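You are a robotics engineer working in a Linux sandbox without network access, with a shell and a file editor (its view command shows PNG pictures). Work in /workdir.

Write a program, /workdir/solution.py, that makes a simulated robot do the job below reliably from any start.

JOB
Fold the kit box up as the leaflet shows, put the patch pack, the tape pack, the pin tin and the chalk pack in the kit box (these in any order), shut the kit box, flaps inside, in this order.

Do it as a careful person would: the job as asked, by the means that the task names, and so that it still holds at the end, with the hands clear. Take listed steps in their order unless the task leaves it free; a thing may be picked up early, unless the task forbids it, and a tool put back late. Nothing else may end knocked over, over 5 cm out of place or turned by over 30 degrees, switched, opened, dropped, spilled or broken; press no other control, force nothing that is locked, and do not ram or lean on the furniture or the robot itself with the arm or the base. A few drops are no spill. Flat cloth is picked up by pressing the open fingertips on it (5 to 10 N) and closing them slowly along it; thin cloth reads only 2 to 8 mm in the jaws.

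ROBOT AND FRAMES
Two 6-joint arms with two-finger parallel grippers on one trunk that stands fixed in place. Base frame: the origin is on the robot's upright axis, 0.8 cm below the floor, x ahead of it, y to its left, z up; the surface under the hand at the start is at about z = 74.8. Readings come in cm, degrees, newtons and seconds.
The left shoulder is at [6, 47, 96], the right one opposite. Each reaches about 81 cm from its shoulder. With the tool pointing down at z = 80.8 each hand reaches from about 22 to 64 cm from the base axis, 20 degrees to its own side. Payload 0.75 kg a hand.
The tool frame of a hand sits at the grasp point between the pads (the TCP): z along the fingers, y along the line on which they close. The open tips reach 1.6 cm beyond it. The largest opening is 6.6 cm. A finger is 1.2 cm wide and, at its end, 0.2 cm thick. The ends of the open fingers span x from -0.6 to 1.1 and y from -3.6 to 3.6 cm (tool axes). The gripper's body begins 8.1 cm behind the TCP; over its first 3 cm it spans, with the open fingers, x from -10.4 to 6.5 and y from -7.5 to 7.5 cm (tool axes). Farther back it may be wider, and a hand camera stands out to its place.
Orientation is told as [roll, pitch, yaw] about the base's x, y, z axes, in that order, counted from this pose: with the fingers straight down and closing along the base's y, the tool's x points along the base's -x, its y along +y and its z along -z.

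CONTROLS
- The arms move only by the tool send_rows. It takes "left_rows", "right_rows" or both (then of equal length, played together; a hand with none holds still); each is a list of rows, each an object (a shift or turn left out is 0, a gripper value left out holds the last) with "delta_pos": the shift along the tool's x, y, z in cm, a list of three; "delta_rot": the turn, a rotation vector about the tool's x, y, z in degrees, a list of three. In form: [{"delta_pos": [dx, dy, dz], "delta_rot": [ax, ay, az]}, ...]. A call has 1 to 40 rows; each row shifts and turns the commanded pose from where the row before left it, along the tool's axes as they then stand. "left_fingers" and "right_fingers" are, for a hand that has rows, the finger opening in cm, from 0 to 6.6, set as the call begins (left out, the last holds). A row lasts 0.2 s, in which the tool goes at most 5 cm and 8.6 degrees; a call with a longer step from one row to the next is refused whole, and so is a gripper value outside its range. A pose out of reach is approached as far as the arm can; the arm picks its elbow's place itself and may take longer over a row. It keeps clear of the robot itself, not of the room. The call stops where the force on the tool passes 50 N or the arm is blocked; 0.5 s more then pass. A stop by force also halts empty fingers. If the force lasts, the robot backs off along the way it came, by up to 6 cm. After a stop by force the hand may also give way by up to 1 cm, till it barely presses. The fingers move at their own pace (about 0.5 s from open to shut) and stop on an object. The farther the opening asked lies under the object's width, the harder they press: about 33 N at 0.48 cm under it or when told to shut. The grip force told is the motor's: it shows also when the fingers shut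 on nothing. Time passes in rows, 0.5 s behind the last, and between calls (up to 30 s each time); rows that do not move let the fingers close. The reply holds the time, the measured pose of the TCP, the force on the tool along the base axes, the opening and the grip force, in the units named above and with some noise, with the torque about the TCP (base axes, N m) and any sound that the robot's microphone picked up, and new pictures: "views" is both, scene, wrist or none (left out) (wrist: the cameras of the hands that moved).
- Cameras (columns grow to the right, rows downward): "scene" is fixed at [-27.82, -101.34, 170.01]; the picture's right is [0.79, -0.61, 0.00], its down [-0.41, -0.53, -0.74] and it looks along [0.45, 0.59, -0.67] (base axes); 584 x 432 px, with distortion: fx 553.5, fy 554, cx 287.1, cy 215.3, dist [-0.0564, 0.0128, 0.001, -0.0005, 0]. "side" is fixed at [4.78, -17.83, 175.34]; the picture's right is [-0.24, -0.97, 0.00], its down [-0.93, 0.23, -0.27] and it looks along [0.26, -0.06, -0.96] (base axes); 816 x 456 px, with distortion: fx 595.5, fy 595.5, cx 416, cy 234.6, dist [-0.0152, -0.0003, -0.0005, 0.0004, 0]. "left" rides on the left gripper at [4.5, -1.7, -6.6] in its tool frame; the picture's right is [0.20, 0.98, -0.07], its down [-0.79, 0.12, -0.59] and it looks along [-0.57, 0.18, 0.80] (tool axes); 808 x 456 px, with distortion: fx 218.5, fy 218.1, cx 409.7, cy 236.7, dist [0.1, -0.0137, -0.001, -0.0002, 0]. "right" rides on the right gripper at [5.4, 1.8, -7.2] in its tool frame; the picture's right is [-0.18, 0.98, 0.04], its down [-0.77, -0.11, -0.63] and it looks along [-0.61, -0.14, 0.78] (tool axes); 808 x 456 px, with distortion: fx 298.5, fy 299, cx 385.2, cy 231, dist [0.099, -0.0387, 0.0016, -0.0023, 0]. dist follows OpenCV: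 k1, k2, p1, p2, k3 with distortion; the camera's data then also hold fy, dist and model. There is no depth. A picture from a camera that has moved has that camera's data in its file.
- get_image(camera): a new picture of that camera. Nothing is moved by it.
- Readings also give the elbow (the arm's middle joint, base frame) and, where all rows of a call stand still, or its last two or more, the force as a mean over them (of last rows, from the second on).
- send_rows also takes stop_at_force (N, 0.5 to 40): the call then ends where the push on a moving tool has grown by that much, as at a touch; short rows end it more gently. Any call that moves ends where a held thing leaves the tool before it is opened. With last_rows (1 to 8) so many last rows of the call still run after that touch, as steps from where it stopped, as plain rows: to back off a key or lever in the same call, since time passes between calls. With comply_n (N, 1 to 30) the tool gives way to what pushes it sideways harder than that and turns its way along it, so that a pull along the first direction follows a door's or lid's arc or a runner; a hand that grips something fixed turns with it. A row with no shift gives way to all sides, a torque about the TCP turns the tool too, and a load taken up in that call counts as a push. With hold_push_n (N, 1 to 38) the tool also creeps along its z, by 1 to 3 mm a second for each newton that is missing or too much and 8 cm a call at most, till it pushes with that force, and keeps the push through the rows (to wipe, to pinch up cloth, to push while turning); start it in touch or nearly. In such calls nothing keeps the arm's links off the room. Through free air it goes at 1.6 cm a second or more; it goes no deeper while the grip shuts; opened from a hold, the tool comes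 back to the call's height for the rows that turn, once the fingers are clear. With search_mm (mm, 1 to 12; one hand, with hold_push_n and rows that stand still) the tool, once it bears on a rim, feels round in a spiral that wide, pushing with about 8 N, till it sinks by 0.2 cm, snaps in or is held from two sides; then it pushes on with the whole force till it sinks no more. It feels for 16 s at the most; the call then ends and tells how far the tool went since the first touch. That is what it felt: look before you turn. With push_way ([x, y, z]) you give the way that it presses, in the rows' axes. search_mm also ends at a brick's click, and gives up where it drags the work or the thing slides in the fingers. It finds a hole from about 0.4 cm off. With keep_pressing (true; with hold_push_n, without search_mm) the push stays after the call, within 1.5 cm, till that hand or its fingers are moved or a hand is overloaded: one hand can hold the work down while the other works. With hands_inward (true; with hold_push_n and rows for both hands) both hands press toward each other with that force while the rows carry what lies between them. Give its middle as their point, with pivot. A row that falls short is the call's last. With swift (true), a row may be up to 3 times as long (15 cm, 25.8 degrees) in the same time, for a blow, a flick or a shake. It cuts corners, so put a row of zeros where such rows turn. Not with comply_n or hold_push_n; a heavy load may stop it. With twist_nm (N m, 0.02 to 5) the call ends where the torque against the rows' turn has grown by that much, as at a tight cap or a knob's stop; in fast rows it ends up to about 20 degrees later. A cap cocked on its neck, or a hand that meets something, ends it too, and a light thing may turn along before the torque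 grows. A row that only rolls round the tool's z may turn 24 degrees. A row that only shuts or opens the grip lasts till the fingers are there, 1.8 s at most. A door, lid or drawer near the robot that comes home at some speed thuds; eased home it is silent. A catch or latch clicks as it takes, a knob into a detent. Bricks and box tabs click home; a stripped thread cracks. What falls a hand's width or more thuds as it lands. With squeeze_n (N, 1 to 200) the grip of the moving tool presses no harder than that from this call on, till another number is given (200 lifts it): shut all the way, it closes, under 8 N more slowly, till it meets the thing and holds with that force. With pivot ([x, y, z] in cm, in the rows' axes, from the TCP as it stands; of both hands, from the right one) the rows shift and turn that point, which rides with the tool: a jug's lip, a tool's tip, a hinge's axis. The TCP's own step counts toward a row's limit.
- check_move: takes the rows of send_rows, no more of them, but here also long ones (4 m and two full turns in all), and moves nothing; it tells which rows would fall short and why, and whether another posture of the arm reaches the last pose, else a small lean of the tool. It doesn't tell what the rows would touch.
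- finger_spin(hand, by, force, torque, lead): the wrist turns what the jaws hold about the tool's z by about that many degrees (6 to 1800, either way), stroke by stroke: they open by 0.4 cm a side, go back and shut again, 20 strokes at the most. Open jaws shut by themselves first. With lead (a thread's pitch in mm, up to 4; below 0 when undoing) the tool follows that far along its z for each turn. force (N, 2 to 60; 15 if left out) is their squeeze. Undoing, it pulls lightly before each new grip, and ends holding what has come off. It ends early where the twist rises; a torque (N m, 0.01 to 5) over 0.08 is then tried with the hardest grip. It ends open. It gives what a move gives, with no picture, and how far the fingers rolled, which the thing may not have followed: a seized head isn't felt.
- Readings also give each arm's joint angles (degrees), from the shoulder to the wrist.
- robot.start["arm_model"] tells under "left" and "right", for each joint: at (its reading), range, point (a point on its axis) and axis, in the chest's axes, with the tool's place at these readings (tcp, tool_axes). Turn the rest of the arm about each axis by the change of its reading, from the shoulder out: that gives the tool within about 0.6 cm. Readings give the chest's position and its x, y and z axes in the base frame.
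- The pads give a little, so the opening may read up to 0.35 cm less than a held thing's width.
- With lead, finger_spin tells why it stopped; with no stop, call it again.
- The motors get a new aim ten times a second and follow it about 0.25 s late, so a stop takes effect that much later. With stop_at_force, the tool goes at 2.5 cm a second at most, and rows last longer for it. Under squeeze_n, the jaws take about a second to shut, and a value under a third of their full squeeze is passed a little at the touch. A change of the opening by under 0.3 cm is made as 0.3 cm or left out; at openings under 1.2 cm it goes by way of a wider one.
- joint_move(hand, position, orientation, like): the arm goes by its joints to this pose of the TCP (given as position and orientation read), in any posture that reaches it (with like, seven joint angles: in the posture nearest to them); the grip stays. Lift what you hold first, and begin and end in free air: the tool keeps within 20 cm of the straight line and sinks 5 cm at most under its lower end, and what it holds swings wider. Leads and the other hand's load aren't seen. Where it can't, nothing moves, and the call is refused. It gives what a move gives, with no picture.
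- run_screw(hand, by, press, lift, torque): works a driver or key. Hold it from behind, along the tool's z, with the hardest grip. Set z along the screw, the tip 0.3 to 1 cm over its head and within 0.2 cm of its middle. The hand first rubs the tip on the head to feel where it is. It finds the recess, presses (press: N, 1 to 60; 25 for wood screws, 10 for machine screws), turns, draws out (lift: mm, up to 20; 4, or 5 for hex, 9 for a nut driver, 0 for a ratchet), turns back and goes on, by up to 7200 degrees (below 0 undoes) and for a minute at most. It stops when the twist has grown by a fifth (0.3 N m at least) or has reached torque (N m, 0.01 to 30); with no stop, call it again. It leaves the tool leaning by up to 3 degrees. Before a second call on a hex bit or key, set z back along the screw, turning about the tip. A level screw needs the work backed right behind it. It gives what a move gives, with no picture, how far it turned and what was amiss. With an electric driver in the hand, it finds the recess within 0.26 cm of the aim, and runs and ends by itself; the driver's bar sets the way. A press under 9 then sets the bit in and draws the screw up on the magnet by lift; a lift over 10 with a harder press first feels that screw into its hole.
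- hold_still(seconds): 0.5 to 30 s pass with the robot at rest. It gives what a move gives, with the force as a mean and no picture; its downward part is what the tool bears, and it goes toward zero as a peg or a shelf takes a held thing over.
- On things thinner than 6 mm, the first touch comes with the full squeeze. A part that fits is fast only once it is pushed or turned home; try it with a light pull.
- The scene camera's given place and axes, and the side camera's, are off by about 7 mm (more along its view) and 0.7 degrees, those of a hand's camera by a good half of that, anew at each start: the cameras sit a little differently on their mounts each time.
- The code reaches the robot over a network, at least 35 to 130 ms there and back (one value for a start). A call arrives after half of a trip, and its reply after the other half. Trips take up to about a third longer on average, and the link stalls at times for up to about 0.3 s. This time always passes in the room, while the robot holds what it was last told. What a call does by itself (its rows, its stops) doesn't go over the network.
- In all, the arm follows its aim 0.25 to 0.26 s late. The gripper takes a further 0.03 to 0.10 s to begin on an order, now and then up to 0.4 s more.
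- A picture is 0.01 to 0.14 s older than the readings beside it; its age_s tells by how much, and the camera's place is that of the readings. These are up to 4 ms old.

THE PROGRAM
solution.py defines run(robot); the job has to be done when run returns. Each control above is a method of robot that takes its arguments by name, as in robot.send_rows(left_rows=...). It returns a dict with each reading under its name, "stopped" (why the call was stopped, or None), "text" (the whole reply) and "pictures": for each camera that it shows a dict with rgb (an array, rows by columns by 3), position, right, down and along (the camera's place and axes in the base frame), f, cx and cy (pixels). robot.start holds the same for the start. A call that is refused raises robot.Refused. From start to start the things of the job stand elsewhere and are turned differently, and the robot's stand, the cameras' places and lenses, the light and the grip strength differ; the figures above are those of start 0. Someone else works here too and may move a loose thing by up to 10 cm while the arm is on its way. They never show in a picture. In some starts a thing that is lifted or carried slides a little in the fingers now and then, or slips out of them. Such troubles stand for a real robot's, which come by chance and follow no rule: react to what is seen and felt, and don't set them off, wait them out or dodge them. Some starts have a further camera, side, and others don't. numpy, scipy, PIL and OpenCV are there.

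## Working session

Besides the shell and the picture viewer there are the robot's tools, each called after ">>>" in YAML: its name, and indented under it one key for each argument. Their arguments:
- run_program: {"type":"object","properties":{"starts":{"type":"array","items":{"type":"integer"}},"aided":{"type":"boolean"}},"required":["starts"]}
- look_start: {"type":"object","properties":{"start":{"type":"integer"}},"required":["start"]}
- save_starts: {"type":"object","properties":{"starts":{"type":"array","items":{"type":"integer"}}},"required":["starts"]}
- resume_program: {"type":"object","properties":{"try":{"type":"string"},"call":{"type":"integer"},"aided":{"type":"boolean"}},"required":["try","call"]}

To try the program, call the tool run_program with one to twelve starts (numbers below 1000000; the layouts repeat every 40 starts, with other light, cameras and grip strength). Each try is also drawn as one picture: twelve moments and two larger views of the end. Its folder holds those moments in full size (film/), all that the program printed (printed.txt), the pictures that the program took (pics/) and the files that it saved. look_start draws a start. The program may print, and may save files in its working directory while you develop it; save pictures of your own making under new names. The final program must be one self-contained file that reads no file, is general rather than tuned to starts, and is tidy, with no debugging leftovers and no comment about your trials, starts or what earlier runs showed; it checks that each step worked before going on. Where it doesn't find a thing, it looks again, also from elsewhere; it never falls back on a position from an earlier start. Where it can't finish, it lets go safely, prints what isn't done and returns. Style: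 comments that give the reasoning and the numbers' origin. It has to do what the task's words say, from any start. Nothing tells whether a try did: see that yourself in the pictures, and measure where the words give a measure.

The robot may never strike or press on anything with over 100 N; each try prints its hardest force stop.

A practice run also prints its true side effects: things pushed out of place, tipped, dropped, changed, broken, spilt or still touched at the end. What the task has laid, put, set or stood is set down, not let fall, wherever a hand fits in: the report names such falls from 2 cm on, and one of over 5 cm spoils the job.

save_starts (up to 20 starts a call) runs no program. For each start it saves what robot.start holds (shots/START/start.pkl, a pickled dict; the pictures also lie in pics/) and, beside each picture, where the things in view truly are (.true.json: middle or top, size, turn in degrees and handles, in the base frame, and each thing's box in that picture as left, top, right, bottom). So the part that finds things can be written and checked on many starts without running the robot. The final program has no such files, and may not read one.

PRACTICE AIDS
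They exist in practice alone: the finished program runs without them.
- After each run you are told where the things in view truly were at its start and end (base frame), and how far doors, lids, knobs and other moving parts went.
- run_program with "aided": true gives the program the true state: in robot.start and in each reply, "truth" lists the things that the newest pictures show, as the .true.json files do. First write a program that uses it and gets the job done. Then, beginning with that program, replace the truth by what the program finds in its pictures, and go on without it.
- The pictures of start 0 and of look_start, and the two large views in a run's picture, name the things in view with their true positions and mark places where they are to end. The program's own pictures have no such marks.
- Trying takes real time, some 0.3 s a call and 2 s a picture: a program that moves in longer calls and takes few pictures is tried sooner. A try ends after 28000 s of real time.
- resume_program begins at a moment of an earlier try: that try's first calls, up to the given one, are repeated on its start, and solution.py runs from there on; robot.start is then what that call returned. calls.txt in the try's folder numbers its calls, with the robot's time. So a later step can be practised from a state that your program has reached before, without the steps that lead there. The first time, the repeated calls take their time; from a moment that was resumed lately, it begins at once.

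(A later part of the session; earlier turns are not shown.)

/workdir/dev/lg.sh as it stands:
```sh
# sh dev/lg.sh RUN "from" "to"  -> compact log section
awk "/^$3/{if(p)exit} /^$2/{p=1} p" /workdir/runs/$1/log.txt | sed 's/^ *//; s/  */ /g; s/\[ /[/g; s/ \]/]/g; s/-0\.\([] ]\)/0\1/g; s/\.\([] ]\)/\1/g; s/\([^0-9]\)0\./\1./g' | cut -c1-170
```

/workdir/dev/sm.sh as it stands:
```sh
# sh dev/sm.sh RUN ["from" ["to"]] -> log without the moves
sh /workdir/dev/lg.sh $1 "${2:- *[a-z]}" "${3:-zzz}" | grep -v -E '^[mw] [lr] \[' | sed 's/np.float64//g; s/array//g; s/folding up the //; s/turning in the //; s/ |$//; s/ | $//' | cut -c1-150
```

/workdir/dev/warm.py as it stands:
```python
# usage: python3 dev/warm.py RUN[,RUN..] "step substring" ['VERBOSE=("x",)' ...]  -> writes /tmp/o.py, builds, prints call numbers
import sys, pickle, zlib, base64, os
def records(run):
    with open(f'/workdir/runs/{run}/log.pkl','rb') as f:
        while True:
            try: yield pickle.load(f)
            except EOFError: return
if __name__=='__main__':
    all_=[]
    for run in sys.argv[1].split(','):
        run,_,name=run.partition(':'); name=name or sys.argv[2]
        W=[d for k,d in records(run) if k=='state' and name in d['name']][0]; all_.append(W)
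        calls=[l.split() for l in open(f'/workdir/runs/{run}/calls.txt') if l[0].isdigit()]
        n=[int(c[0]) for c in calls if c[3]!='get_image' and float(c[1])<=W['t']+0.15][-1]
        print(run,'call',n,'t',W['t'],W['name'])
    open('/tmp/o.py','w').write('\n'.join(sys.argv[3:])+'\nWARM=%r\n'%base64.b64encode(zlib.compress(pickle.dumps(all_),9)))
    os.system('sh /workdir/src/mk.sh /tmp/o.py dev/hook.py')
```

```bash
cd /workdir && sh dev/sm.sh 060_start134; ls dev
```

```text
calibrate .93
find () {} True
calibrate .86
find () {} True
find () {} True
near side
setting the chalk pack aside
find ('chalk pack',) {'within': 12} True ('ch', ([57.6, 15.4]), 180, 5.7, 4.1, 'd', ([.1, 0]))
moving the box to [44.0, -24.0, -7.5]
[257] look .71 [44 -23.9 -5.1] d[0 .1 2.4]
[314] look .91 [44.7 -23.9 -5.5] d[.6 0 -.3] ns=30(28)
[359] look .91 [45.1 -23.6 -5.5] d[.4 .2 0] ns=45(44)
[413] look .89 [45.3 -23.7 -5.5] d[.2 -.1 0] ns=84(83)
far side
the move was stopped in row 4 (right hand): the held thing left the tool; the commanded pose is now the measured one
[456] look .89 [45.8 -23.9 -4.5] d[.6 -.2 1] fs=22(23)
[500] look .86 [45.5 -24 -4.6] d[-.4 -.1 -.1] fs=46(44)
[552] look .85 [45.3 -23.9 -3.9] d[-.2 .1 .6] fs=85(83)
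inner
[606] look .61 [45.5 -25.2 -4.5] d[.2 -1.3 -.6] in=29(27)
[665] look .59 [45.2 -25.6 -4.8] d[-.3 -.4 -.3] in=73(73)
far back ear
setting the tape pack aside
find ('tape pack',) {'within': 12} True ('ta', ([46.4, 10.4]), 124, 7.4, 3.8, 'd', ([-.2, 0]))
moving the box to [40.0, -4.0, 15.0]
[731] look .65 [39.9 -3.9 14.5] d[-.1 .1 -.5]
[806] look .73 [39.7 -3.7 14.3] d[-.1 .2 -.3] fs=85(83) fbe=82(84)
[876] look .72 [39.7 -3.6 14.2] d[-.1 .1 0] fs=85(83) fbe=82(84)
near back ear
[955] look .77 [39.6 -3.8 14.5] d[-.1 -.2 .3] ns=79(83) nbe=92(94)
far front ear
[1040] look .54 [39.7 -3.8 14.5] d[.1 0 0] fs=84(83) ffe=89(92)
near front ear
[1119] look .74 [39.6 -3.9 14.4] d[-.1 -.1 -.1] ns=86(84) nfe=96(95)
lifting the front wall
[1174] look .61 [39.6 -3.8 14.5] d[0 .1 .1] fr=32(30) in=57(58)
locking the front wall
[1270] heard: click, click
a move fell short
while letting go, a move fell short
while letting go, a move fell short
while letting go, a move fell short
[1299] look .72 [40 -3.3 13.6] d[.1 .1 -.2] fr=89(89) ri=88(78) in=99(100) fs=88(88) ns=89(88)
a move fell short
while letting go, a move fell short
while letting go, a move fell short
while letting go, a move fell short
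[1405] look .68 [40 -3.1 13.7] d[-.1 -.1 .6] fr=89(89) ri=88(78) in=99(100) fs=88(88) ns=91(88)
setting the patch pack aside
find ('patch pack',) {'within': 12} True ('pa', ([35.5, 18.4]), 101, 5.9, 5.9, 'd', ([.3, 0]))
[1620] look .67 [39.7 -2.7 13.3] d[-.2 -.1 -.4] fr=89(89) ri=88(75) in=99(103) fs=87(88) ns=91(88)
near wing
moving the box to [46.0, 2.0, -7.5]
[1652] look .52 [46 2.2 -7.1] d[0 .2 .4]
[1712] look .73 [47.9 2.2 -7] d[1.9 .1 .1] nw=28(28)
[1770] look .71 [48.2 2.6 -6.6] d[.2 .3 .4] nw=56(56)
far wing
[1822] look .58 [46.2 3.1 -7.6] d[-2 .6 -1] fw=22(25)
[1868] look .61 [45.9 3.1 -7.6] d[-.3 0 0] fw=49(50)
[1919] look .67 [45.8 3.2 -7.9] d[-.1 .1 -.3] fw=65(65)
tuck
moving the box to [38.0, 2.0, 15.0]
[1953] look .58 [38.1 1.6 14.9] d[.1 -.4 -.1]
[2012] look .57 [37.3 4.1 15.1] d[-.8 2.5 .3] tu=25(23)
[2055] look .55 [37.4 4.7 15.5] d[.1 .6 .4] tu=45(44)
[2110] look .65 [37.1 5 16.5] d[-.4 .3 .9] tu=96(96)
raising the back wall and the lid
setting the patch pack aside
find ('patch pack',) {'within': 12} True ('pa', ([35.7, 21]), 0, 5.9, 5.7, 'd', ([-.3, 0]))
the patch pack is not properly between the fingers
[2150] look .64 [37.1 4.9 16.2] d[.1 -.1 -.3] ba=4(0) li=-5(0)
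setting the patch pack aside
find ('patch pack',) {'within': 12} True ('pa', ([30 , 25.8]), 90, 5.7, 5.7, 'd', ([-5.7, 4.8]))
find ('patch pack',) {'within': 12} True ('pa', ([30.2, 25.7]), 90, 5.9, 5.7, 'd', ([.2, -.1]))
[2260] look .56 [36.8 6.2 16.3] d[-.3 1.3 .1] ba=34(33) li=36(38)
packing the tape pack
find ('tape pack',) {'within': 12} True ('ta', ([58 , 25.1]), 60, 7.4, 3.7, 'd', ([0 , .1]))
[2315] look .47 [36.4 6.8 16.4] d[-.4 .6 .2]
find ('tape pack',) {'within': 4} True ('ta', ([33.1, 8.7]), 17, 7.4, 3.7, 'd', ([-.2, .5]))
packing the pin tin
find ('pin tin',) {'within': 12} True ('pi', ([46.1, 23.8]), 135, 5.4, 4.9, 'd', ([.4, -.5]))
[2364] look .45 [36.5 7 18.9] d[.1 .2 2.5]
[2392] look .45 [36.7 7.2 17.9] d[.3 .3 1.5]
[2392] look6 .45 [36.7 7.2 18] d[.3 .3 1.5]
[2392] look13 .45 [36.7 7.2 18] d[.3 .3 1.5]
find ('pin tin',) {'within': 4} True ('pi', ([39.4, 10.5]), 180, 4.6, 4.3, 'd', ([-.6, -.1]))
packing the patch pack
find ('patch pack',) {'within': 12} True ('pa', ([36., 23]), 29, 5.9, 5.8, 'd', ([-., 0]))
[2435] look .54 [36.5 7.1 18.4] d[-.2 -.1 .4]
find ('patch pack',) {'within': 4} True ('pa', ([34.7, 3.3]), 18, 5.9, 5.7, 'd', ([-.1, -.1]))
packing the chalk pack
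find ('chalk pack',) {'within': 12} True ('ch', ([53.6, 17]), 180, 5.7, 4.1, 'd', ([-.4, 0]))
[2469] look .50 [36.9 6.6 18.2] d[.3 -.5 -.1]
find ('chalk pack',) {'within': 4} True ('ch', ([40.9, 4.9]), 17, 5.8, 4.5, 'd', ([-.2, -.2]))
bringing the lid's wings inside
moving the box to [38.0, -2.0, -37.5]
[2499] look .54 [37.7 -2.1 -37.6] d[-.3 -.1 -.1]
[2560] look .19 [38.9 -1 -35] d[1.2 1.1 2.6] ba=89(12) li=87(56) tu=56(97) fw=83(65) nw=83(57)
[2577] look .13 [39.2 -1 -33.4] d[1.4 1.1 4.3] ba=63(12) li=67(56) tu=100(97) fw=84(65) nw=76(57)
[2577] look6 .09 [40.5 -2.5 -12] d[2.8 -.4 25.6] ba=58(12) li=70(56) tu=96(97) fw=83(65) nw=39(57)
[2577] look13 .22 [46.5 9.6 -32.3] d[8.8 11.7 5.3] ba=83(12) li=91(56) tu=100(97) fw=87(65) nw=83(57)
[2611] look6 .29 [42 3.3 -35.6] d[4.3 5.4 2] ba=84(12) li=90(56) tu=5(97) fw=81(65) nw=74(57)
[2611] look13 .55 [44.7 7.2 -35.9] d[7 9.3 1.8] ba=46(12) li=31(56) tu=104(97) fw=90(65) nw=76(57)
[2611] look20 .55 [44.7 7.2 -35.8] d[7 9.3 1.8] ba=46(12) li=31(56) tu=104(97) fw=90(65) nw=76(57)
moving the box to [38.0, -2.0, -37.5]
the box seems to have been moved
[2654] look .52 [44.6 7.1 -35.7] d[-.1 -.2 .2] ba=27(12) li=36(56) tu=103(97) fw=86(65) nw=80(57)
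moving the box to [38.0, -2.0, -37.5]
[2684] look .51 [37.7 -2 -37.6] d[-.3 0 -.1]
[2744] look .07 [40.4 -2 -40] d[2.8 0 -2.5] ba=90(13) li=53(57) tu=108(96) fw=88(65) nw=83(57)
[2760] look .15 [41 -1.6 -36.9] d[3.3 .4 .7] ba=90(13) li=51(57) tu=108(96) fw=84(65) nw=88(57)
[2760] look6 .12 [41.9 -.3 -47.1] d[4.2 1.8 -9.5] ba=63(13) li=71(57) tu=102(96) fw=84(65) nw=65(57)
[2760] look13 .12 [52.3 10.8 -32.4] d[14.6 12.8 5.2] ba=76(13) li=45(57) tu=108(96) fw=88(65) nw=40(57)
[2793] look6 .17 [42.6 1.1 -38.5] d[5 3.2 -.9] ba=90(13) li=87(57) tu=108(96) fw=87(65) nw=80(57)
[2793] look13 .54 [49 9.2 -39] d[11.3 11.2 -1.4] ba=24(13) li=42(57) tu=106(96) fw=61(65) nw=63(57)
[2793] look20 .22 [42.7 1.5 -40.1] d[5 3.6 -2.5] ba=95(13) li=25(57) tu=95(96) fw=87(65) nw=88(57)
moving the box to [38.0, -2.0, -37.5]
the box seems to have been moved
[2834] look .60 [48.8 9.1 -38.9] d[-.2 -.1 .1] ba=27(13) li=40(57) tu=101(96) fw=61(65) nw=82(57)
moving the box to [38.0, -2.0, -37.5]
[2865] look .40 [37.7 -2.2 -37.4] d[-.3 -.2 .1]
[2880] look .37 [37.6 -2 -37.9] d[-.4 0 -.4]
[2880] look6 .37 [37.6 -2 -37.9] d[-.4 0 -.4]
[2880] look13 .35 [37.6 -2 -38.2] d[-.4 0 -.7]
[2942] look .26 [38.4 -1.4 -36.1] d[.8 .8 1.3] ba=51(13) li=59(60) tu=105(96) fw=88(65) nw=83(58)
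[2958] look .23 [38.4 -1.4 -36.7] d[.7 .7 .7] ba=54(13) li=55(60) tu=107(96) fw=83(65) nw=87(58)
[2958] look6 .09 [39.9 -2.8 -14.5] d[2.2 -.6 22.9] ba=66(13) li=64(60) tu=100(96) fw=88(65) nw=55(58)
[2958] look13 .08 [42.8 -3.7 -16] d[5.2 -1.5 21.4] ba=71(13) li=65(60) tu=107(96) fw=88(65) nw=48(58)
[2991] look6 .32 [41.7 3.2 -35.3] d[4 5.4 2.1] ba=70(13) li=27(60) tu=102(96) fw=91(65) nw=76(58)
[2991] look13 .47 [44.5 7.1 -35.8] d[6.8 9.3 1.6] ba=50(13) li=31(60) tu=97(96) fw=89(65) nw=79(58)
[2991] look20 .32 [41.7 3.2 -35.2] d[4.1 5.4 2.2] ba=65(13) li=51(60) tu=104(96) fw=88(65) nw=80(58)
Stopped: bringing the lid's wings inside did not succeed Not done: bringing the lid's wings inside; shutting the lid.
sim 3023 real 2938
a3.py
a4.py
a5.py
a6.py
a7.py
a8.py
a9.py
cal.pkl
cal2.pkl
cam0.py
dry.py
dry.sh
dry2.py
dry3.py
e1.py
e10.py
e11.py
e12.py
e13.py
e14.py
e15.py
e16.py
e17.py
e18.py
e19.py
e2.py
e20.py
e21.py
e22.py
e23.py
e24.py
e25.py
e26.py
e27.py
e28.py
e29.py
e3.py
e30.py
e31.py
e32.py
e4.py
e5.py
e6.py
e7.py
e8.py
e9.py
hook.py
kin0.py
l0.py
lg.sh
lib0.py
mk.sh
mock.py
mont.py
mot0.py
off.py
pk.py
plot.py
s1.py
sm.sh
sub.py
t1.py
t10.py
t11.py
t12.py
t13.py
t14.py
t2.py
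t3.py
t4.py
t5.py
t6.py
t7.py
t8.py
t9.py
top.py
vis0.py
warm.py
```

```bash
cd /workdir && sh dev/lg.sh 060_start134 "raising" "packing the tape" | tail -22;  sh dev/lg.sh 060_start134 "bringing" | head -24; cat src/p2.py
```

```text
m l [4 17.8 .4] e[0 0 0] F[1 0 2] w6.55/0 t-.1 
m l [4 17.9 8.8] e[.1 .2 -.2] F[1 -1 -3] w6.55/0 t-.1 
m l [.1 1 2.4] e[.1 -.5 1] F[-2 3 13] w.00/0 t-.1 
m l [-.1 1.4 .4] e[-.1 -.1 -.2] F[0 1 5] w.00/0 t-.3 
m l [0 1.3 .4] e[0 -.2 -.2] F[-1 0 14] w.00/0 t.1 
m l [0 1.3 .4] e[0 -.2 -.2] F[2 -1 17] w.00/0 t-.0 
m r [-9.4 -25.1 8.4] e[-.3 -.1 -.2] F[0 0 2] w3.98/0 t21.4 
m r [-9.2 -25 2.5] e[0 0 0] F[-1 -1 2] w3.98/0 t21.8 
m r [-8.8 -25 2.5] e[.3 0 -.1] F[-2 0 1] w.97/0 t22.5 
m r [-9.1 -22.7 8.5] e[0 -.3 -.1] F[-1 -1 -2] w.23/8 t19.0 nw=67
w r [-9.1 -22.8 8.5] e[0 -.3 0] F[-1 0 -3] w.23/7 t19.1 
m r [-9.1 -1.8 15] e[.4 -.5 .1] F[-5 -7 1] w.27/8 t-6.9 ba=66 tu=110
w r [-9.1 -1.7 15] e[.4 -.4 .1] F[-3 -7 1] w.27/8 t-7.0 
m r [-9.3 -4.3 13.8] e[.3 0 .5] F[7 8 2] w.27/8 t-7.2 tu=106 fbe=87
w r [-9.3 -4.4 13.8] e[.3 0 .5] F[6 6 2] w.27/8 t-7.3 
m r [-9.2 -12.4 15.5] e[.1 0 .1] F[6 5 -1] w.27/8 t5.9 tu=97
w r [-9.2 -12.4 15.5] e[.1 0 .1] F[6 5 -2] w.27/8 t6.0 
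m r [-9.2 -12.5 15.5] e[.1 -.1 .1] F[4 4 0] w2.96/0 t6.0 nw=56
m r [-11.1 -8.2 16.6] e[-.1 0 0] F[-3 -6 0] w2.96/0 t6.0 ba=33
m r [-11.2 -8.2 18.5] e[-.1 0 0] F[1 1 -2] w2.96/0 t5.8 
m l [-.1 1.5 9] e[-.1 0 0] F[0 0 -3] w.00/0 t.1 
[2260] look .56 [36.8 6.2 16.3] d[-.3 1.3 .1] ba=34(33) li=36(38) |
bringing the lid's wings inside
# ---------------------------------------------------------------- the box

CARD = 0.3   # thickness; every crease turns about the middle of it
WALL = 5.3   # height of all four walls

# A panel hangs on its parent by a crease that lies `at` cm from the middle in direction
# `out`. The outlines are the die-cut of the flat blank, measured in top views.
Panel = namedtuple("Panel", "parent out at width outline")


def die_cut():
    def mirrored(*half):
        return list(half) + [(-x, y) for x, y in half[::-1]]

    panels = {
        "floor": Panel(None, EY, 0, 0, mirrored((8.65, -8.16), (8.65, 8.16))),
        "front": Panel("floor", EY, 8.16, WALL, mirrored((8.7, 8.16), (8.7, 13.46))),
        "rim": Panel("front", EY, 13.46, 0.68, mirrored((8.4, 13.46), (8.4, 14.14))),
        "inner": Panel("rim", EY, 14.14, 5.06, mirrored((8.4, 14.14), (8.05, 19.2))),
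        "back": Panel("floor", -EY, 8.16, WALL, mirrored((8.55, -13.45), (8.55, -8.16))),
        "lid": Panel("back", -EY, 13.45, 15.35, mirrored((8.2, -28.8), (8.2, -13.45))),
        "tuck": Panel("lid", -EY, 28.8, 4.5, mirrored((6.5, -33.3), (7.6, -28.8)))}
    ear = [(8.95, 7.85), (13.75, 7.85), (13.75, 11.9), (12.7, 13.8), (8.95, 13.8)]
    wing = [(8.2, -14.1), (9.0, -14.4), (10.2, -15.4), (11.5, -17.1), (12.6, -19.0),
            (12.6, -26.4), (8.2, -28.1)]
    side = [(8.65, -7.85), (13.95, -7.85), (13.95, 7.85), (8.65, 7.85)]
    tab = [(3.1, 19.2), (6.4, 19.2), (6.3, 19.5), (3.2, 19.5)]
    for name, s in (("far", 1), ("near", -1)):
        wall = name + " side"
        panels[wall] = Panel("floor", s * EX, 8.65, WALL, np.multiply(side, (s, 1)))
        panels[name + " front ear"] = Panel(wall, EY, 7.81, 6.0, np.multiply(ear, (s, 1)))
        panels[name + " back ear"] = Panel(wall, -EY, 7.81, 6.0, np.multiply(ear, (s, -1)))
        panels[name + " wing"] = Panel("lid", s * EX, 8.2, 4.4, np.multiply(wing, (s, 1)))
        panels[name + " tab"] = Panel("inner", EY, 19.2, 0.3, np.multiply(tab, (s, 1)))
    return panels


PANELS = die_cut()


def hangs_on(name, creases):
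    """Whether a panel moves with one of these creases."""
    return name is not None and (name in creases or hangs_on(PANELS[name].parent, creases))


def panel_sides(outline):
    """Start, end and outward normal of each side of a convex outline."""
    starts = np.column_stack([outline, np.zeros(len(outline))])
    ends = np.roll(starts, -1, axis=0)
    normals = unit(np.cross(ends - starts, UP))
    outward = np.sign(np.sum(normals * (starts - starts.mean(axis=0)), axis=1))
    return starts, ends, normals * outward[:, None]


SIDES = [panel_sides(panel.outline) for panel in PANELS.values()]


def edge_samples(spacing=0.7):
    """Along both faces of every panel's rim: panel number, point, rim normal, face normal."""
    rows = []
    for number, sides in enumerate(SIDES):
        for start, end, normal in zip(*sides):
            count = round(norm(end - start) / spacing)
            for i, face in product(range(count), (1, -1)):
                point = start + (end - start) * (i + 0.5) / count + UP * CARD * (face > 0)
                rows.append((number, point, normal, UP * face))
    return [np.array(column) for column in zip(*rows)]


EDGE_PANEL, EDGE_POINT, EDGE_NORMAL, EDGE_FACE = edge_samples()


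def panel_poses(angles):
    """For each panel, the pose that takes points of the flat blank into the box frame."""
    poses = {None: (np.zeros(3), np.eye(3))}
    for name, panel in PANELS.items():
        crease = panel.out * panel.at + UP * CARD / 2
        bend = turn([panel.out[1], -panel.out[0], 0], angles[name])
        point, axes = poses[panel.parent]
        poses[name] = point + axes @ (crease - bend @ crease), axes @ bend
    del poses[None]
    return poses


def folded_edges(angles):
    """The edge samples of the folded card in the box frame: points, rim and face normals."""
    points, axes = (np.array(part)[EDGE_PANEL] for part in zip(*panel_poses(angles).values()))
    at, normal, face = (np.einsum("nij,nj->ni", axes, v) for v in (EDGE_POINT, EDGE_NORMAL, EDGE_FACE))
    return points + at, normal, face


def card_cloud(angles):
    """Points all over the folded card (rims, and two rings inside them), for clearances."""
    points = folded_edges(angles)[0]
    middles = np.array([points[EDGE_PANEL == n].mean(axis=0) for n in range(len(PANELS))])[EDGE_PANEL]
    return np.vstack([points[::4], (0.3 * middles + 0.7 * points)[::8], (0.7 * middles + 0.3 * points)[::16]])


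def first_card_hit(angles, eye, points):
    """Where the rays from eye through points first meet card (1 = at the point, inf = never)."""
    first = np.full(len(points), np.inf)
    for (origin, axes), (starts, _, normals) in zip(panel_poses(angles).values(), SIDES):
        source, rays = (eye - origin) @ axes, (points - eye) @ axes
        t = (CARD / 2 - source[2]) / (rays[:, 2] + 1e-12)
        inside = ((source + rays * t[:, None]) @ normals.T <= np.sum(starts * normals, axis=1)).all(axis=1)
        first = np.where(inside & (t > 0), np.minimum(first, t), first)
    return first


def place_pose(place, table):
    """Pose of the box frame for a place (x, y, turn) or an array of places."""
    place = np.asarray(place, float)
    point = place.copy()
    point[..., 2] = table
    return point, about(2, np.radians(place[..., 2]))


class Box:
    """What is known of the box: where it lies and how far each crease is bent."""

    def __init__(self, table):
        self.table = table
        self.place = None
        self.angles = dict.fromkeys(PANELS, 0.0)
        self.clicked = False   # whether the inner wall's tabs were heard going home

    def pose(self):
        return place_pose(self.place, self.table)

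    def lid_angles(self):
        """The back wall's angle and the lid's, both counted from the table."""
        return np.cumsum([self.angles["back"], self.angles["lid"]])

    def to_world(self, pose):
        origin, axes = self.pose()
        return origin + axes @ pose[0], axes @ pose[1]

    def to_box(self, points):
        origin, axes = self.pose()
        return (points - origin) @ axes
```

```bash
cd /workdir && for r in 138 142; do sh dev/sm.sh 060_start$r "raising" | grep -v -E "find|look[0-9]" | head -24;  done
```

```text
raising the back wall and the lid
moving the box to [30.0, -2.0, .0]
[2030] look .62 [30 -1.8 .3] d[0 .2 .3]
[2102] look .71 [30 -1.8 -.2] d[-.1 0 -.4] ba=46(46) li=26(25)
packing the tape pack
[2143] look .65 [30 -1.5 -.3] d[.1 .2 -.2]
packing the pin tin
[2186] look .47 [30 -1.2 1.5] d[-.1 .3 1.8]
packing the patch pack
[2224] look .59 [30.2 -1.2 .6] d[.2 0 -.9]
packing the chalk pack
[2262] look .41 [30.1 -1.3 1.4] d[-.1 -.1 .8]
[2298] look .58 [30.2 -1.2 .9] d[0 .1 .3]
bringing the lid's wings inside
moving the box to [38.0, -2.0, -37.5]
[2326] look .69 [37.8 -1.8 -35.7] d[-.2 .2 1.8]
[2388] look .69 [40.2 1.6 -35.9] d[2.3 3.3 -.2] ba=47(45) li=26(29) tu=108(101) fw=65(63) nw=66(64)
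moving the box to [38.0, -2.0, -37.5]
[2420] look .54 [38.2 -1.8 -37] d[.2 .2 .5]
[2477] look .67 [40.1 .9 -36.9] d[1.9 2.7 .1] ba=46(45) li=27(29) tu=96(101) fw=63(63) nw=65(64)
[2536] look .69 [42.2 3.7 -36.6] d[2.1 2.8 .3] ba=44(45) li=29(29) tu=100(101) fw=64(63) nw=56(64)
moving the box to [38.0, -2.0, -37.5]
[2570] look .55 [38.1 -1.8 -36.9] d[.1 .2 .6]
[2628] look .70 [40.1 1 -36.3] d[2 2.8 .6] ba=46(45) li=27(29) tu=96(101) fw=64(63) nw=64(64)
raising the back wall and the lid
moving the box to [38.0, 2.0, 15.0]
[2425] look .64 [38.1 2.2 15] d[.1 .2 0]
[2503] look .64 [37.9 2.3 14.7] d[-.2 .1 -.3] ba=45(46) li=26(24)
packing the tape pack
[2554] look .67 [37.8 2.8 15.2] d[-.1 .6 .4]
packing the pin tin
[2601] look .55 [37.7 3.2 16.1] d[-.1 .4 1]
packing the patch pack
[2656] look .55 [37.7 3.2 16.3] d[0 0 .2] | tu=91
packing the chalk pack
[2699] look .59 [37.6 3.2 16] d[0 0 -.4]
bringing the lid's wings inside
moving the box to [38.0, -4.0, -30.0]
[2728] look .46 [37.8 -4 -29.6] d[-.2 0 .4]
[2744] look .62 [37.8 -4 -29.8] d[-.2 0 .2]
[2820] look .55 [37.7 -3.8 -28.7] d[-.1 .2 1.1] ba=53(43) li=16(29) tu=100(91) fw=65(65) nw=56(64)
[2895] look .70 [38.5 -1.6 -28.3] d[.8 2.2 .4] ba=43(44) li=30(29) tu=92(91) fw=61(65) nw=63(64)
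moving the box to [38.0, -4.0, -30.0]
the box seems to have been moved
[2915] look .70 [38.5 -1.5 -28.1] d[0 0 .3] ba=44(44) li=29(29) tu=88(91) fw=64(65) nw=64(64)
moving the box to [38.0, -4.0, -30.0]
[2943] look .61 [37.8 -3.9 -30] d[-.2 .1 0]
[3014] look .39 [38.3 -2.7 -29] d[.5 1.3 1] ba=73(46) li=9(30) tu=68(91) fw=83(65) nw=86(64)
```

```bash
cd /workdir && sh dev/lg.sh 060_start134 "bringing" zzz | sed -n 9,22p | sed 's/ w.00\/0//g'; echo; sh dev/lg.sh 060_start138 "bringing" zzz | sed -n 9,22p | sed 's/ w.00\/0//g'; echo;  sh dev/lg.sh 060_start142 "bringing" zzz | sed -n 9,24p | sed 's/ w.00\/0//g'; cat dev/pk.py
```

```text
m l [-13.9 -16 15.1] e[.1 -.1 -.1] F[-3 5 0] w.00/22 t-27.8 
m r [10.3 -14.3 13.8] e[.3 -.1 -.1] F[3 4 -1] t-22.4 l [-10.2 -14.3 13.7] e[-.2 -.2 -.1] F[-4 3 0] w.00/22 t-27.3 ba=30
m r [7.9 -13.8 13.8] e[.1 0 -.2] F[5 3 -1] t-22.6 l [-7.9 -13.8 13.9] e[-.1 0 -.1] F[-7 4 0] w.00/22 t-27.3 fw=96 nw=96
m r [7.9 3.7 8] e[.1 .2 .2] F[0 -6 2] t-22.7 l [-7.7 3.7 7.8] e[.1 .2 0] F[-1 0 4] w.00/22 t-28.0 ba=0 li=101 fbe=97
w r [7.8 3.7 7.9] e[0 .2 .1] F[1 -6 2] t-22.7 l [-7.7 3.7 7.7] e[.1 .2 0] F[-1 0 4] w.00/22 t-28.0 
m r [11.8 3.5 7.7] e[-.2 0 -.1] F[-3 -7 1] t-22.7 l [-12 3.6 7.8] e[0 .1 0] F[4 -1 -2] w.00/22 t-27.9 ba=12 li=56 fw=65 nw=57
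m r [11.8 3.5 9.8] e[-.2 -.1 0] F[-1 0 -4] t-22.7 
m l [-12 3.6 9.8] e[0 .1 0] F[2 0 -3] w.00/22 t-27.7 
[2560] look .19 [38.9 -1 -35] d[1.2 1.1 2.6] ba=89(12) li=87(56) tu=56(97) fw=83(65) nw=83(57) |
[2577] look .13 [39.2 -1 -33.4] d[1.4 1.1 4.3] ba=63(12) li=67(56) tu=100(97) fw=84(65) nw=76(57) |
[2577] look6 .09 [40.5 -2.5 -12] d[2.8 -.4 25.6] ba=58(12) li=70(56) tu=96(97) fw=83(65) nw=39(57) |
[2577] look13 .22 [46.5 9.6 -32.3] d[8.8 11.7 5.3] ba=83(12) li=91(56) tu=100(97) fw=87(65) nw=83(57) |
[2611] look6 .29 [42 3.3 -35.6] d[4.3 5.4 2] ba=84(12) li=90(56) tu=5(97) fw=81(65) nw=74(57) |
[2611] look13 .55 [44.7 7.2 -35.9] d[7 9.3 1.8] ba=46(12) li=31(56) tu=104(97) fw=90(65) nw=76(57) |

m l [-14.1 -15.6 15.6] e[-.1 0 -.1] F[-3 4 0] w.00/8 t-27.3 
m r [10.1 -13.8 14.3] e[.1 -.1 -.1] F[3 5 -2] w.00/16 t-22.4 l [-10.2 -13.8 14.2] e[-.2 0 -.2] F[-4 4 0] w.00/9 t-27.5 ba=43
m r [8.2 -13.6 14.4] e[.4 -.1 -.1] F[6 4 0] w.00/17 t-22.6 l [-8 -13.6 14.3] e[-.2 -.1 -.2] F[-7 5 0] w.00/8 t-27.4 fw=96 nw=98
m r [8 3.6 8] e[.2 .1 .2] F[1 -5 2] w.00/16 t-22.6 l [-7.7 3.6 7.9] e[.1 .1 .1] F[-2 -1 3] w.00/9 t-27.8 li=56 fw=93
w r [7.9 3.6 8] e[.1 .1 .2] F[2 -6 2] w.00/16 t-22.6 l [-7.7 3.6 7.9] e[.1 .1 .1] F[0 1 3] w.00/9 t-27.8 
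m r [11.9 3.5 7.7] e[-.1 0 -.1] F[-3 -7 1] w.00/17 t-22.4 l [-11.9 3.6 7.9] e[.1 .1 .1] F[5 -2 -1] w.00/9 t-27.5 li=35 fw=63 nw=64
m l [-12 3.6 9.8] e[0 .1 0] F[0 1 -4] w.00/8 t-27.3 
m r [12 3.5 9.7] e[0 0 -.1] F[1 1 -3] w.00/16 t-22.4 
[2388] look .69 [40.2 1.6 -35.9] d[2.3 3.3 -.2] ba=47(45) li=26(29) tu=108(101) fw=65(63) nw=66(64) |
moving the box to [38.0, -2.0, -37.5]
m l [-8.8 0 3.3] e[-.1 0 0] F[1 -1 0] w3.44/0 t-.6 
m l [-8.8 0 3.2] e[-.1 0 -.1] F[-1 0 5] w.19/23 t-.6 
m l [-8.8 .2 3.2] e[-.1 .2 -.1] F[-6 3 3] w.19/23 t-.9 
m l [-8.8 .2 3.2] e[-.1 .2 -.1] F[-2 0 1] w2.20/0 t-.9 

[2744] look .62 [37.8 -4 -29.8] d[-.2 0 .2] |
[2744] look6 .64 [37.8 -4 -29.8] d[-.2 0 .2] |
[2744] look13 .62 [37.8 -4 -29.8] d[-.2 0 .2] |
m l [-14 -17.1 15] e[0 -.2 0] F[-3 5 0] w.00/17 t-27.8 
m r [10.1 -15.4 13.9] e[.1 -.2 .1] F[3 3 -2] w.02/0 t-22.4 l [-10.3 -15.4 13.8] e[-.3 -.2 -.1] F[-5 6 0] w.00/17 t-27.5 
m r [8.2 -15.2 14] e[.4 -.2 0] F[7 3 0] t-22.4 l [-8.1 -15.2 13.8] e[-.3 -.2 -.2] F[-8 6 0] w.00/17 t-27.4 fw=98 nw=99
m r [8.1 3.4 7.8] e[.3 -.1 0] F[0 -6 2] t-22.8 l [-7.9 3.4 7.8] e[-.1 -.1 0] F[-3 -2 3] w.00/16 t-27.6 li=56 fw=92
w r [8.1 3.4 7.7] e[.3 -.1 0] F[1 -5 2] t-22.8 l [-7.9 3.4 7.8] e[-.1 -.1 0] F[-1 -1 2] w.00/17 t-27.6 
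m r [12 3.4 7.6] e[0 -.1 -.2] F[-4 -7 1] w.03/0 t-22.6 l [-12 3.7 7.8] e[0 .2 0] F[4 -3 -2] w.00/17 t-27.5 fw=65 nw=64
m r [12.1 3.6 9.8] e[.1 0 0] F[0 1 -2] w.03/0 t-22.4 
m l [-12 3.6 9.9] e[0 .1 .1] F[0 1 -2] w.00/16 t-27.6 
[2820] look .55 [37.7 -3.8 -28.7] d[-.1 .2 1.1] ba=53(43) li=16(29) tu=100(91) fw=65(65) nw=56(64) |
m l [-13.9 -15.2 16.2] e[.1 -.2 0] F[-1 1 2] w.00/17 t-28.0 
m r [10.2 -13.3 14.9] e[.2 -.1 0] F[3 4 -1] w.00/13 t-22.6 l [-10.1 -13.2 14.8] e[-.1 .1 -.1] F[-5 6 0] w.00/17 t-27.4 
m r [8.3 -13 14.9] e[.5 -.1 -.1] F[7 3 -1] w.00/13 t-22.3 l [-8.1 -13 14.9] e[-.3 0 -.1] F[-7 6 0] w.00/18 t-27.3 fw=96 nw=98
m r [8 3.5 8] e[.2 -.1 .2] F[0 -5 3] w.00/12 t-22.4 l [-7.8 3.5 7.9] e[0 0 .1] F[-2 0 3] w.00/18 t-27.7 li=55 fw=92
# peek pictures (side/scene) between two sim times: python3 dev/pk.py RUN t0 t1 [cols] [every]
import sys,glob,json,os,numpy as np
from PIL import Image,ImageDraw
sys.path.insert(0,'/workdir/dev')
from warm import records
run,t0,t1=sys.argv[1],float(sys.argv[2]),float(sys.argv[3]); cols=int((sys.argv[4:] or [3])[0]); ev=int((sys.argv[5:] or [1])[0])
calls=[l.split() for l in open(f'/workdir/runs/{run}/calls.txt') if l[0].isdigit()]
T=[float(c[1]) for c in calls if c[3]=='get_image']
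F=sorted([f for f in glob.glob(f'/workdir/runs/{run}/pics/*_s*.png')],key=lambda f:int(os.path.basename(f).split('_')[0]))
n=min(len(T),len(F)); P=[(t,f) for t,f in zip(T[-n:],F[-n:]) if t0<=t<=t1][::ev]
c=[d['box'] for k,d in records(run) if k=='state' and d['t']<=t1][-1]; c=np.array([*c['place'][:2],c['table']+6])
for k,d in records(run):
    if k in('look','near') and d['t']<=t0+10: c[:2]=d['before'][0][:2]
W=400; M=Image.new('RGB',(W*cols,W*-(-len(P)//cols)))
for i,(t,f) in enumerate(P):
    J=json.load(open(f[:-3]+'json')); v=c-J['position']; z=v@J['along']; u=J['cx']+J['f']*(v@J['right'])/z; w=J['cy']+J['f']*(v@J['down'])/z; r=J['f']*22/z
    im=Image.open(f).convert('RGB').crop((int(u-r),int(w-r),int(u+r),int(w+r))).resize((W,W),Image.LANCZOS); ImageDraw.Draw(im).text((3,3),str(t),fill=(255,255,0)); M.paste(im,(i%cols*W,i//cols*W))
M.save('/workdir/pics/m.png'); print(len(T),len(F),[t for t,f in P])
```

```bash
cd /workdir; python3 dev/pk.py 060_start138 2350 2378 3 1
```

```text
697 699 [2350.7, 2353.6, 2355.2, 2365.8, 2374.4, 2376.9]
```

View /workdir/pics/m.png

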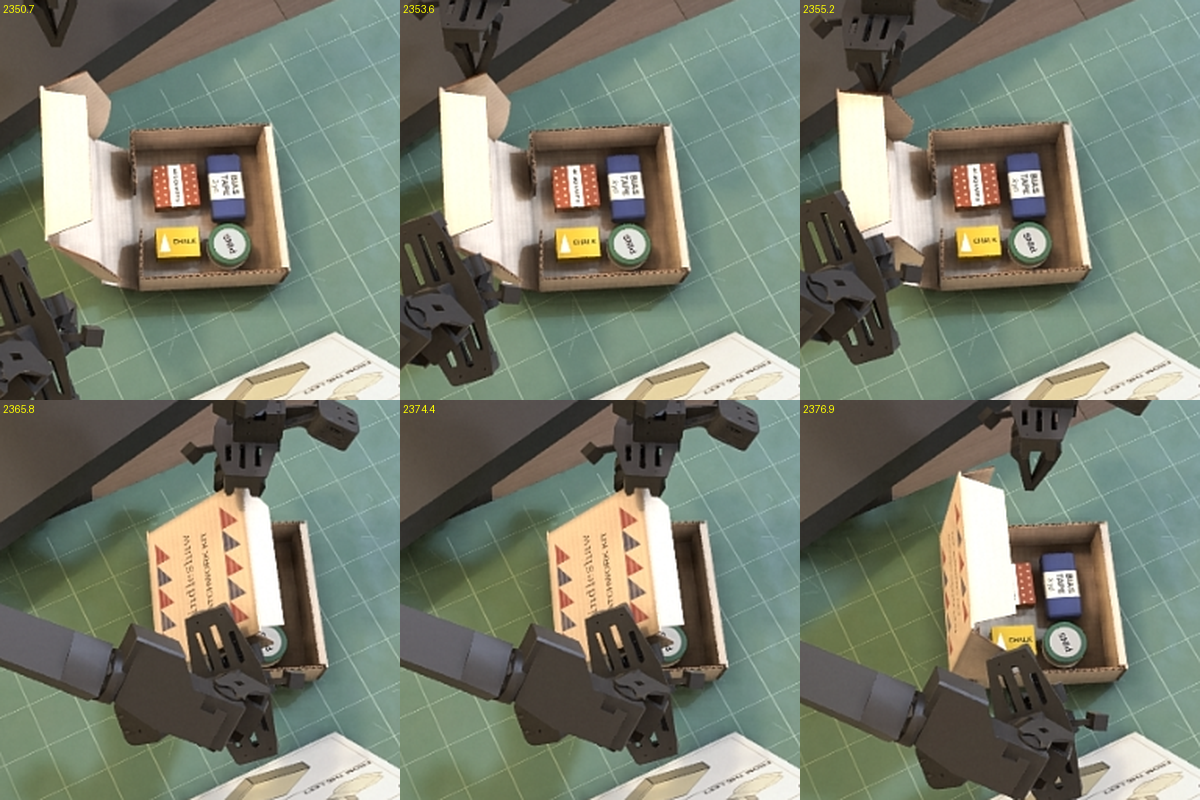

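```bash
cd /workdir && sh dev/sm.sh 060_start132 | grep -v -E "find|look[0-9]" | head -50; echo; sh dev/sm.sh 060_start136 | grep -v -E "find|look[0-9]" | head -50
```

```text
calibrate .75
calibrate .69
far side
setting the tape pack aside
[295] look .66 [28.2 -21.1 -15.3] d[-.1 .2 -.2] fs=31(32)
[340] look .71 [27.8 -21.1 -15.2] d[-.5 0 .1] fs=51(50)
[388] look .45 [27.7 -21.1 -15.2] d[-.1 .1 0] fs=85(84)
[406] look .45 [27.7 -21.1 -15.2] d[-.1 0 0] fs=85(84)
near side
moving the box to [38.0, -32.0, -15.0]
[445] look .76 [37.9 -31.9 -15.5] d[-.1 .1 -.5]
[506] look .71 [37.9 -31.9 -15.6] d[.1 0 -.1] ns=32(30)
[556] look .79 [37.9 -31.9 -15.6] d[0 0 0] ns=49(47)
[611] look .81 [38.2 -31.9 -15.7] d[.2 0 -.1] ns=84(83)
inner
[663] look .62 [38 -32 -15.8] d[-.2 -.1 -.1] in=33(30)
[719] look .68 [37.6 -32.4 -15.9] d[-.4 -.4 -.1] in=72(73)
far back ear
setting the pin tin aside
moving the box to [36.0, -4.0, .0]
[791] look .80 [35.8 -4.1 -.1] d[-.2 -.1 -.1]
[865] look .81 [35.8 -4.1 .1] d[0 .1 .1] fs=86(84) fbe=96(94)
near back ear
[940] look .78 [35.7 -3.9 .1] d[-.1 .2 0] ns=85(83) nbe=93(93)
far front ear
[1011] look .69 [35.7 -4.1 .3] d[0 -.2 .2] fs=87(85) ffe=92(94)
near front ear
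[1090] look .77 [36.2 -4.8 1.8] d[.5 -.7 1.5] ns=81(78) nfe=92(96)
lifting the front wall
[1152] look .72 [36.4 -4.8 2] d[.2 0 .2] fr=31(32) in=58(57)
locking the front wall
[1414] heard: thud
[1423] look .07 [38.5 -7.9 .9] d[1.6 -3 -.7] fr=80(55) ri=85(36) in=95(74) fs=90(85) ns=87(83) | nbe=86
[1435] look .12 [38.9 -7.8 3.7] d[2 -2.9 2.2] fr=78(55) ri=84(36) in=95(74) fs=89(85) ns=88(83)
setting the patch pack aside
setting the chalk pack aside
the chalk pack slipped out
[1539] look .17 [37.8 10.8 -6.9] d[.1 1.6 -10.4] fr=85(14) ri=0(38) in=79(77) fs=79(84) ns=91(83)
[1552] look .28 [38.1 7.4 3.8] d[.5 -1.9 .3] fr=91(14) ri=84(38) in=95(77) fs=87(84) ns=85(83)
setting the pin tin aside
moving the box to [38.0, -6.0, -7.5]
[1632] look .71 [37.9 -6.3 -7.2] d[-.1 -.3 .3]
[1846] heard: thud
[1856] look .09 [40 -7.2 -22] d[1.8 -.8 -13.9] fr=75(55) ri=60(37) in=65(77) fs=91(85) ns=93(85) | nfe=88 nbe=75
[1869] look .07 [39.2 -4.1 -9] d[1 2.3 -.9] fr=71(55) ri=59(37) in=79(77) fs=86(85) ns=91(85)
moving the box to [38.0, -6.0, -7.5]
[1908] look .64 [38 -6.1 -7.3] d[0 -.1 .2]
the move was stopped in row 36 (left hand): the held thing left the tool; the commanded pose is now the measured one
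[1999] heard: thud, thud
[2000] look .00 [36.5 -6.4 -11.2] d[-1.5 -.3 -3.9] fr=75(84) ri=60(41) in=65(89) fs=90(87) ns=70(87)

calibrate .94
calibrate .93
near side
the panel's edge slipped off the finger
[228] look .97 [38.8 -23.6 -17] d[-1 -.2 .7] ns=0(0)
the panel's edge slipped off the finger
[269] look .94 [37.3 -23.8 -15.9] d[-1.5 -.2 1.1] ns=2(3)
setting the patch pack aside
[372] look .95 [38.6 -24.2 -16] d[1.3 -.4 -.2] ns=27(27)
[415] look .88 [38.6 -24.2 -16] d[0 0 0] ns=48(47)
[471] look .92 [39.2 -24.3 -16.5] d[.6 -.1 -.5] ns=80(81)
far side
the panel's edge slipped off the finger
[508] look .86 [40.6 -24.1 -16.4] d[1.4 .2 .1] fs=6(6)
[561] look .89 [39.1 -23.3 -15] d[-1.5 .7 1.4] fs=26(25)
[606] look .86 [38.8 -23.2 -14.9] d[-.3 .1 .1] fs=49(48)
[658] look .84 [38.1 -23.4 -14.7] d[-.7 -.2 .2] fs=82(81)
inner
setting the pin tin aside
the pin tin is not properly between the fingers
[694] look .79 [38 -23.3 -14.9] d[-.1 .1 -.2] in=1(0)
setting the pin tin aside
moving the box to [34.0, -10.0, 22.5]
[765] look .86 [34 -10.1 22.4] d[0 -.1 -.1]
the panel's edge slipped off the finger
[802] look .67 [33.8 -9.4 21.6] d[-.1 .7 -.8] in=0(0)
[854] look .83 [34.8 -11.1 20.3] d[.9 -1.7 -1.3] in=26(25)
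[899] look .65 [34.8 -11.1 20.2] d[0 0 -.1] in=45(42)
[951] look .74 [34.9 -11.3 19.9] d[.1 -.2 -.4] in=76(74)
far back ear
[1023] look .67 [35.1 -11.5 20.1] d[.3 -.2 .2] fs=83(81) fbe=93(95)
near back ear
[1100] look .83 [35.1 -11.6 19.9] d[0 -.2 -.2] ns=81(81) nbe=89(92)
far front ear
[1184] look .84 [35.3 -11.4 19.9] d[.1 .2 0] fs=82(81) ffe=89(91)
near front ear
setting the chalk pack aside
moving the box to [38.0, -6.0, .0]
[1260] look .88 [38.1 -6.1 0] d[.1 -.1 0]
[1333] look .82 [38.1 -6.2 -.1] d[0 -.1 -.1] ns=81(81) nfe=96(95)
lifting the front wall
[1395] look .84 [38 -6.2 .2] d[-.1 0 .3] fr=27(27) in=63(61)
locking the front wall
a move fell short
[1490] look .15 [40.2 -2.7 -3.3] d[2.2 3.5 -3.4] fr=81(50) ri=85(33) in=94(76) fs=88(81) ns=76(81)
[1507] look .20 [40.5 -3.3 -2.8] d[2.5 3 -3] fr=83(50) ri=84(33) in=95(76) fs=91(81) ns=71(81)
setting the pin tin aside
setting the tape pack aside
moving the box to [38.0, -6.0, .0]
the box seems to have been moved
```

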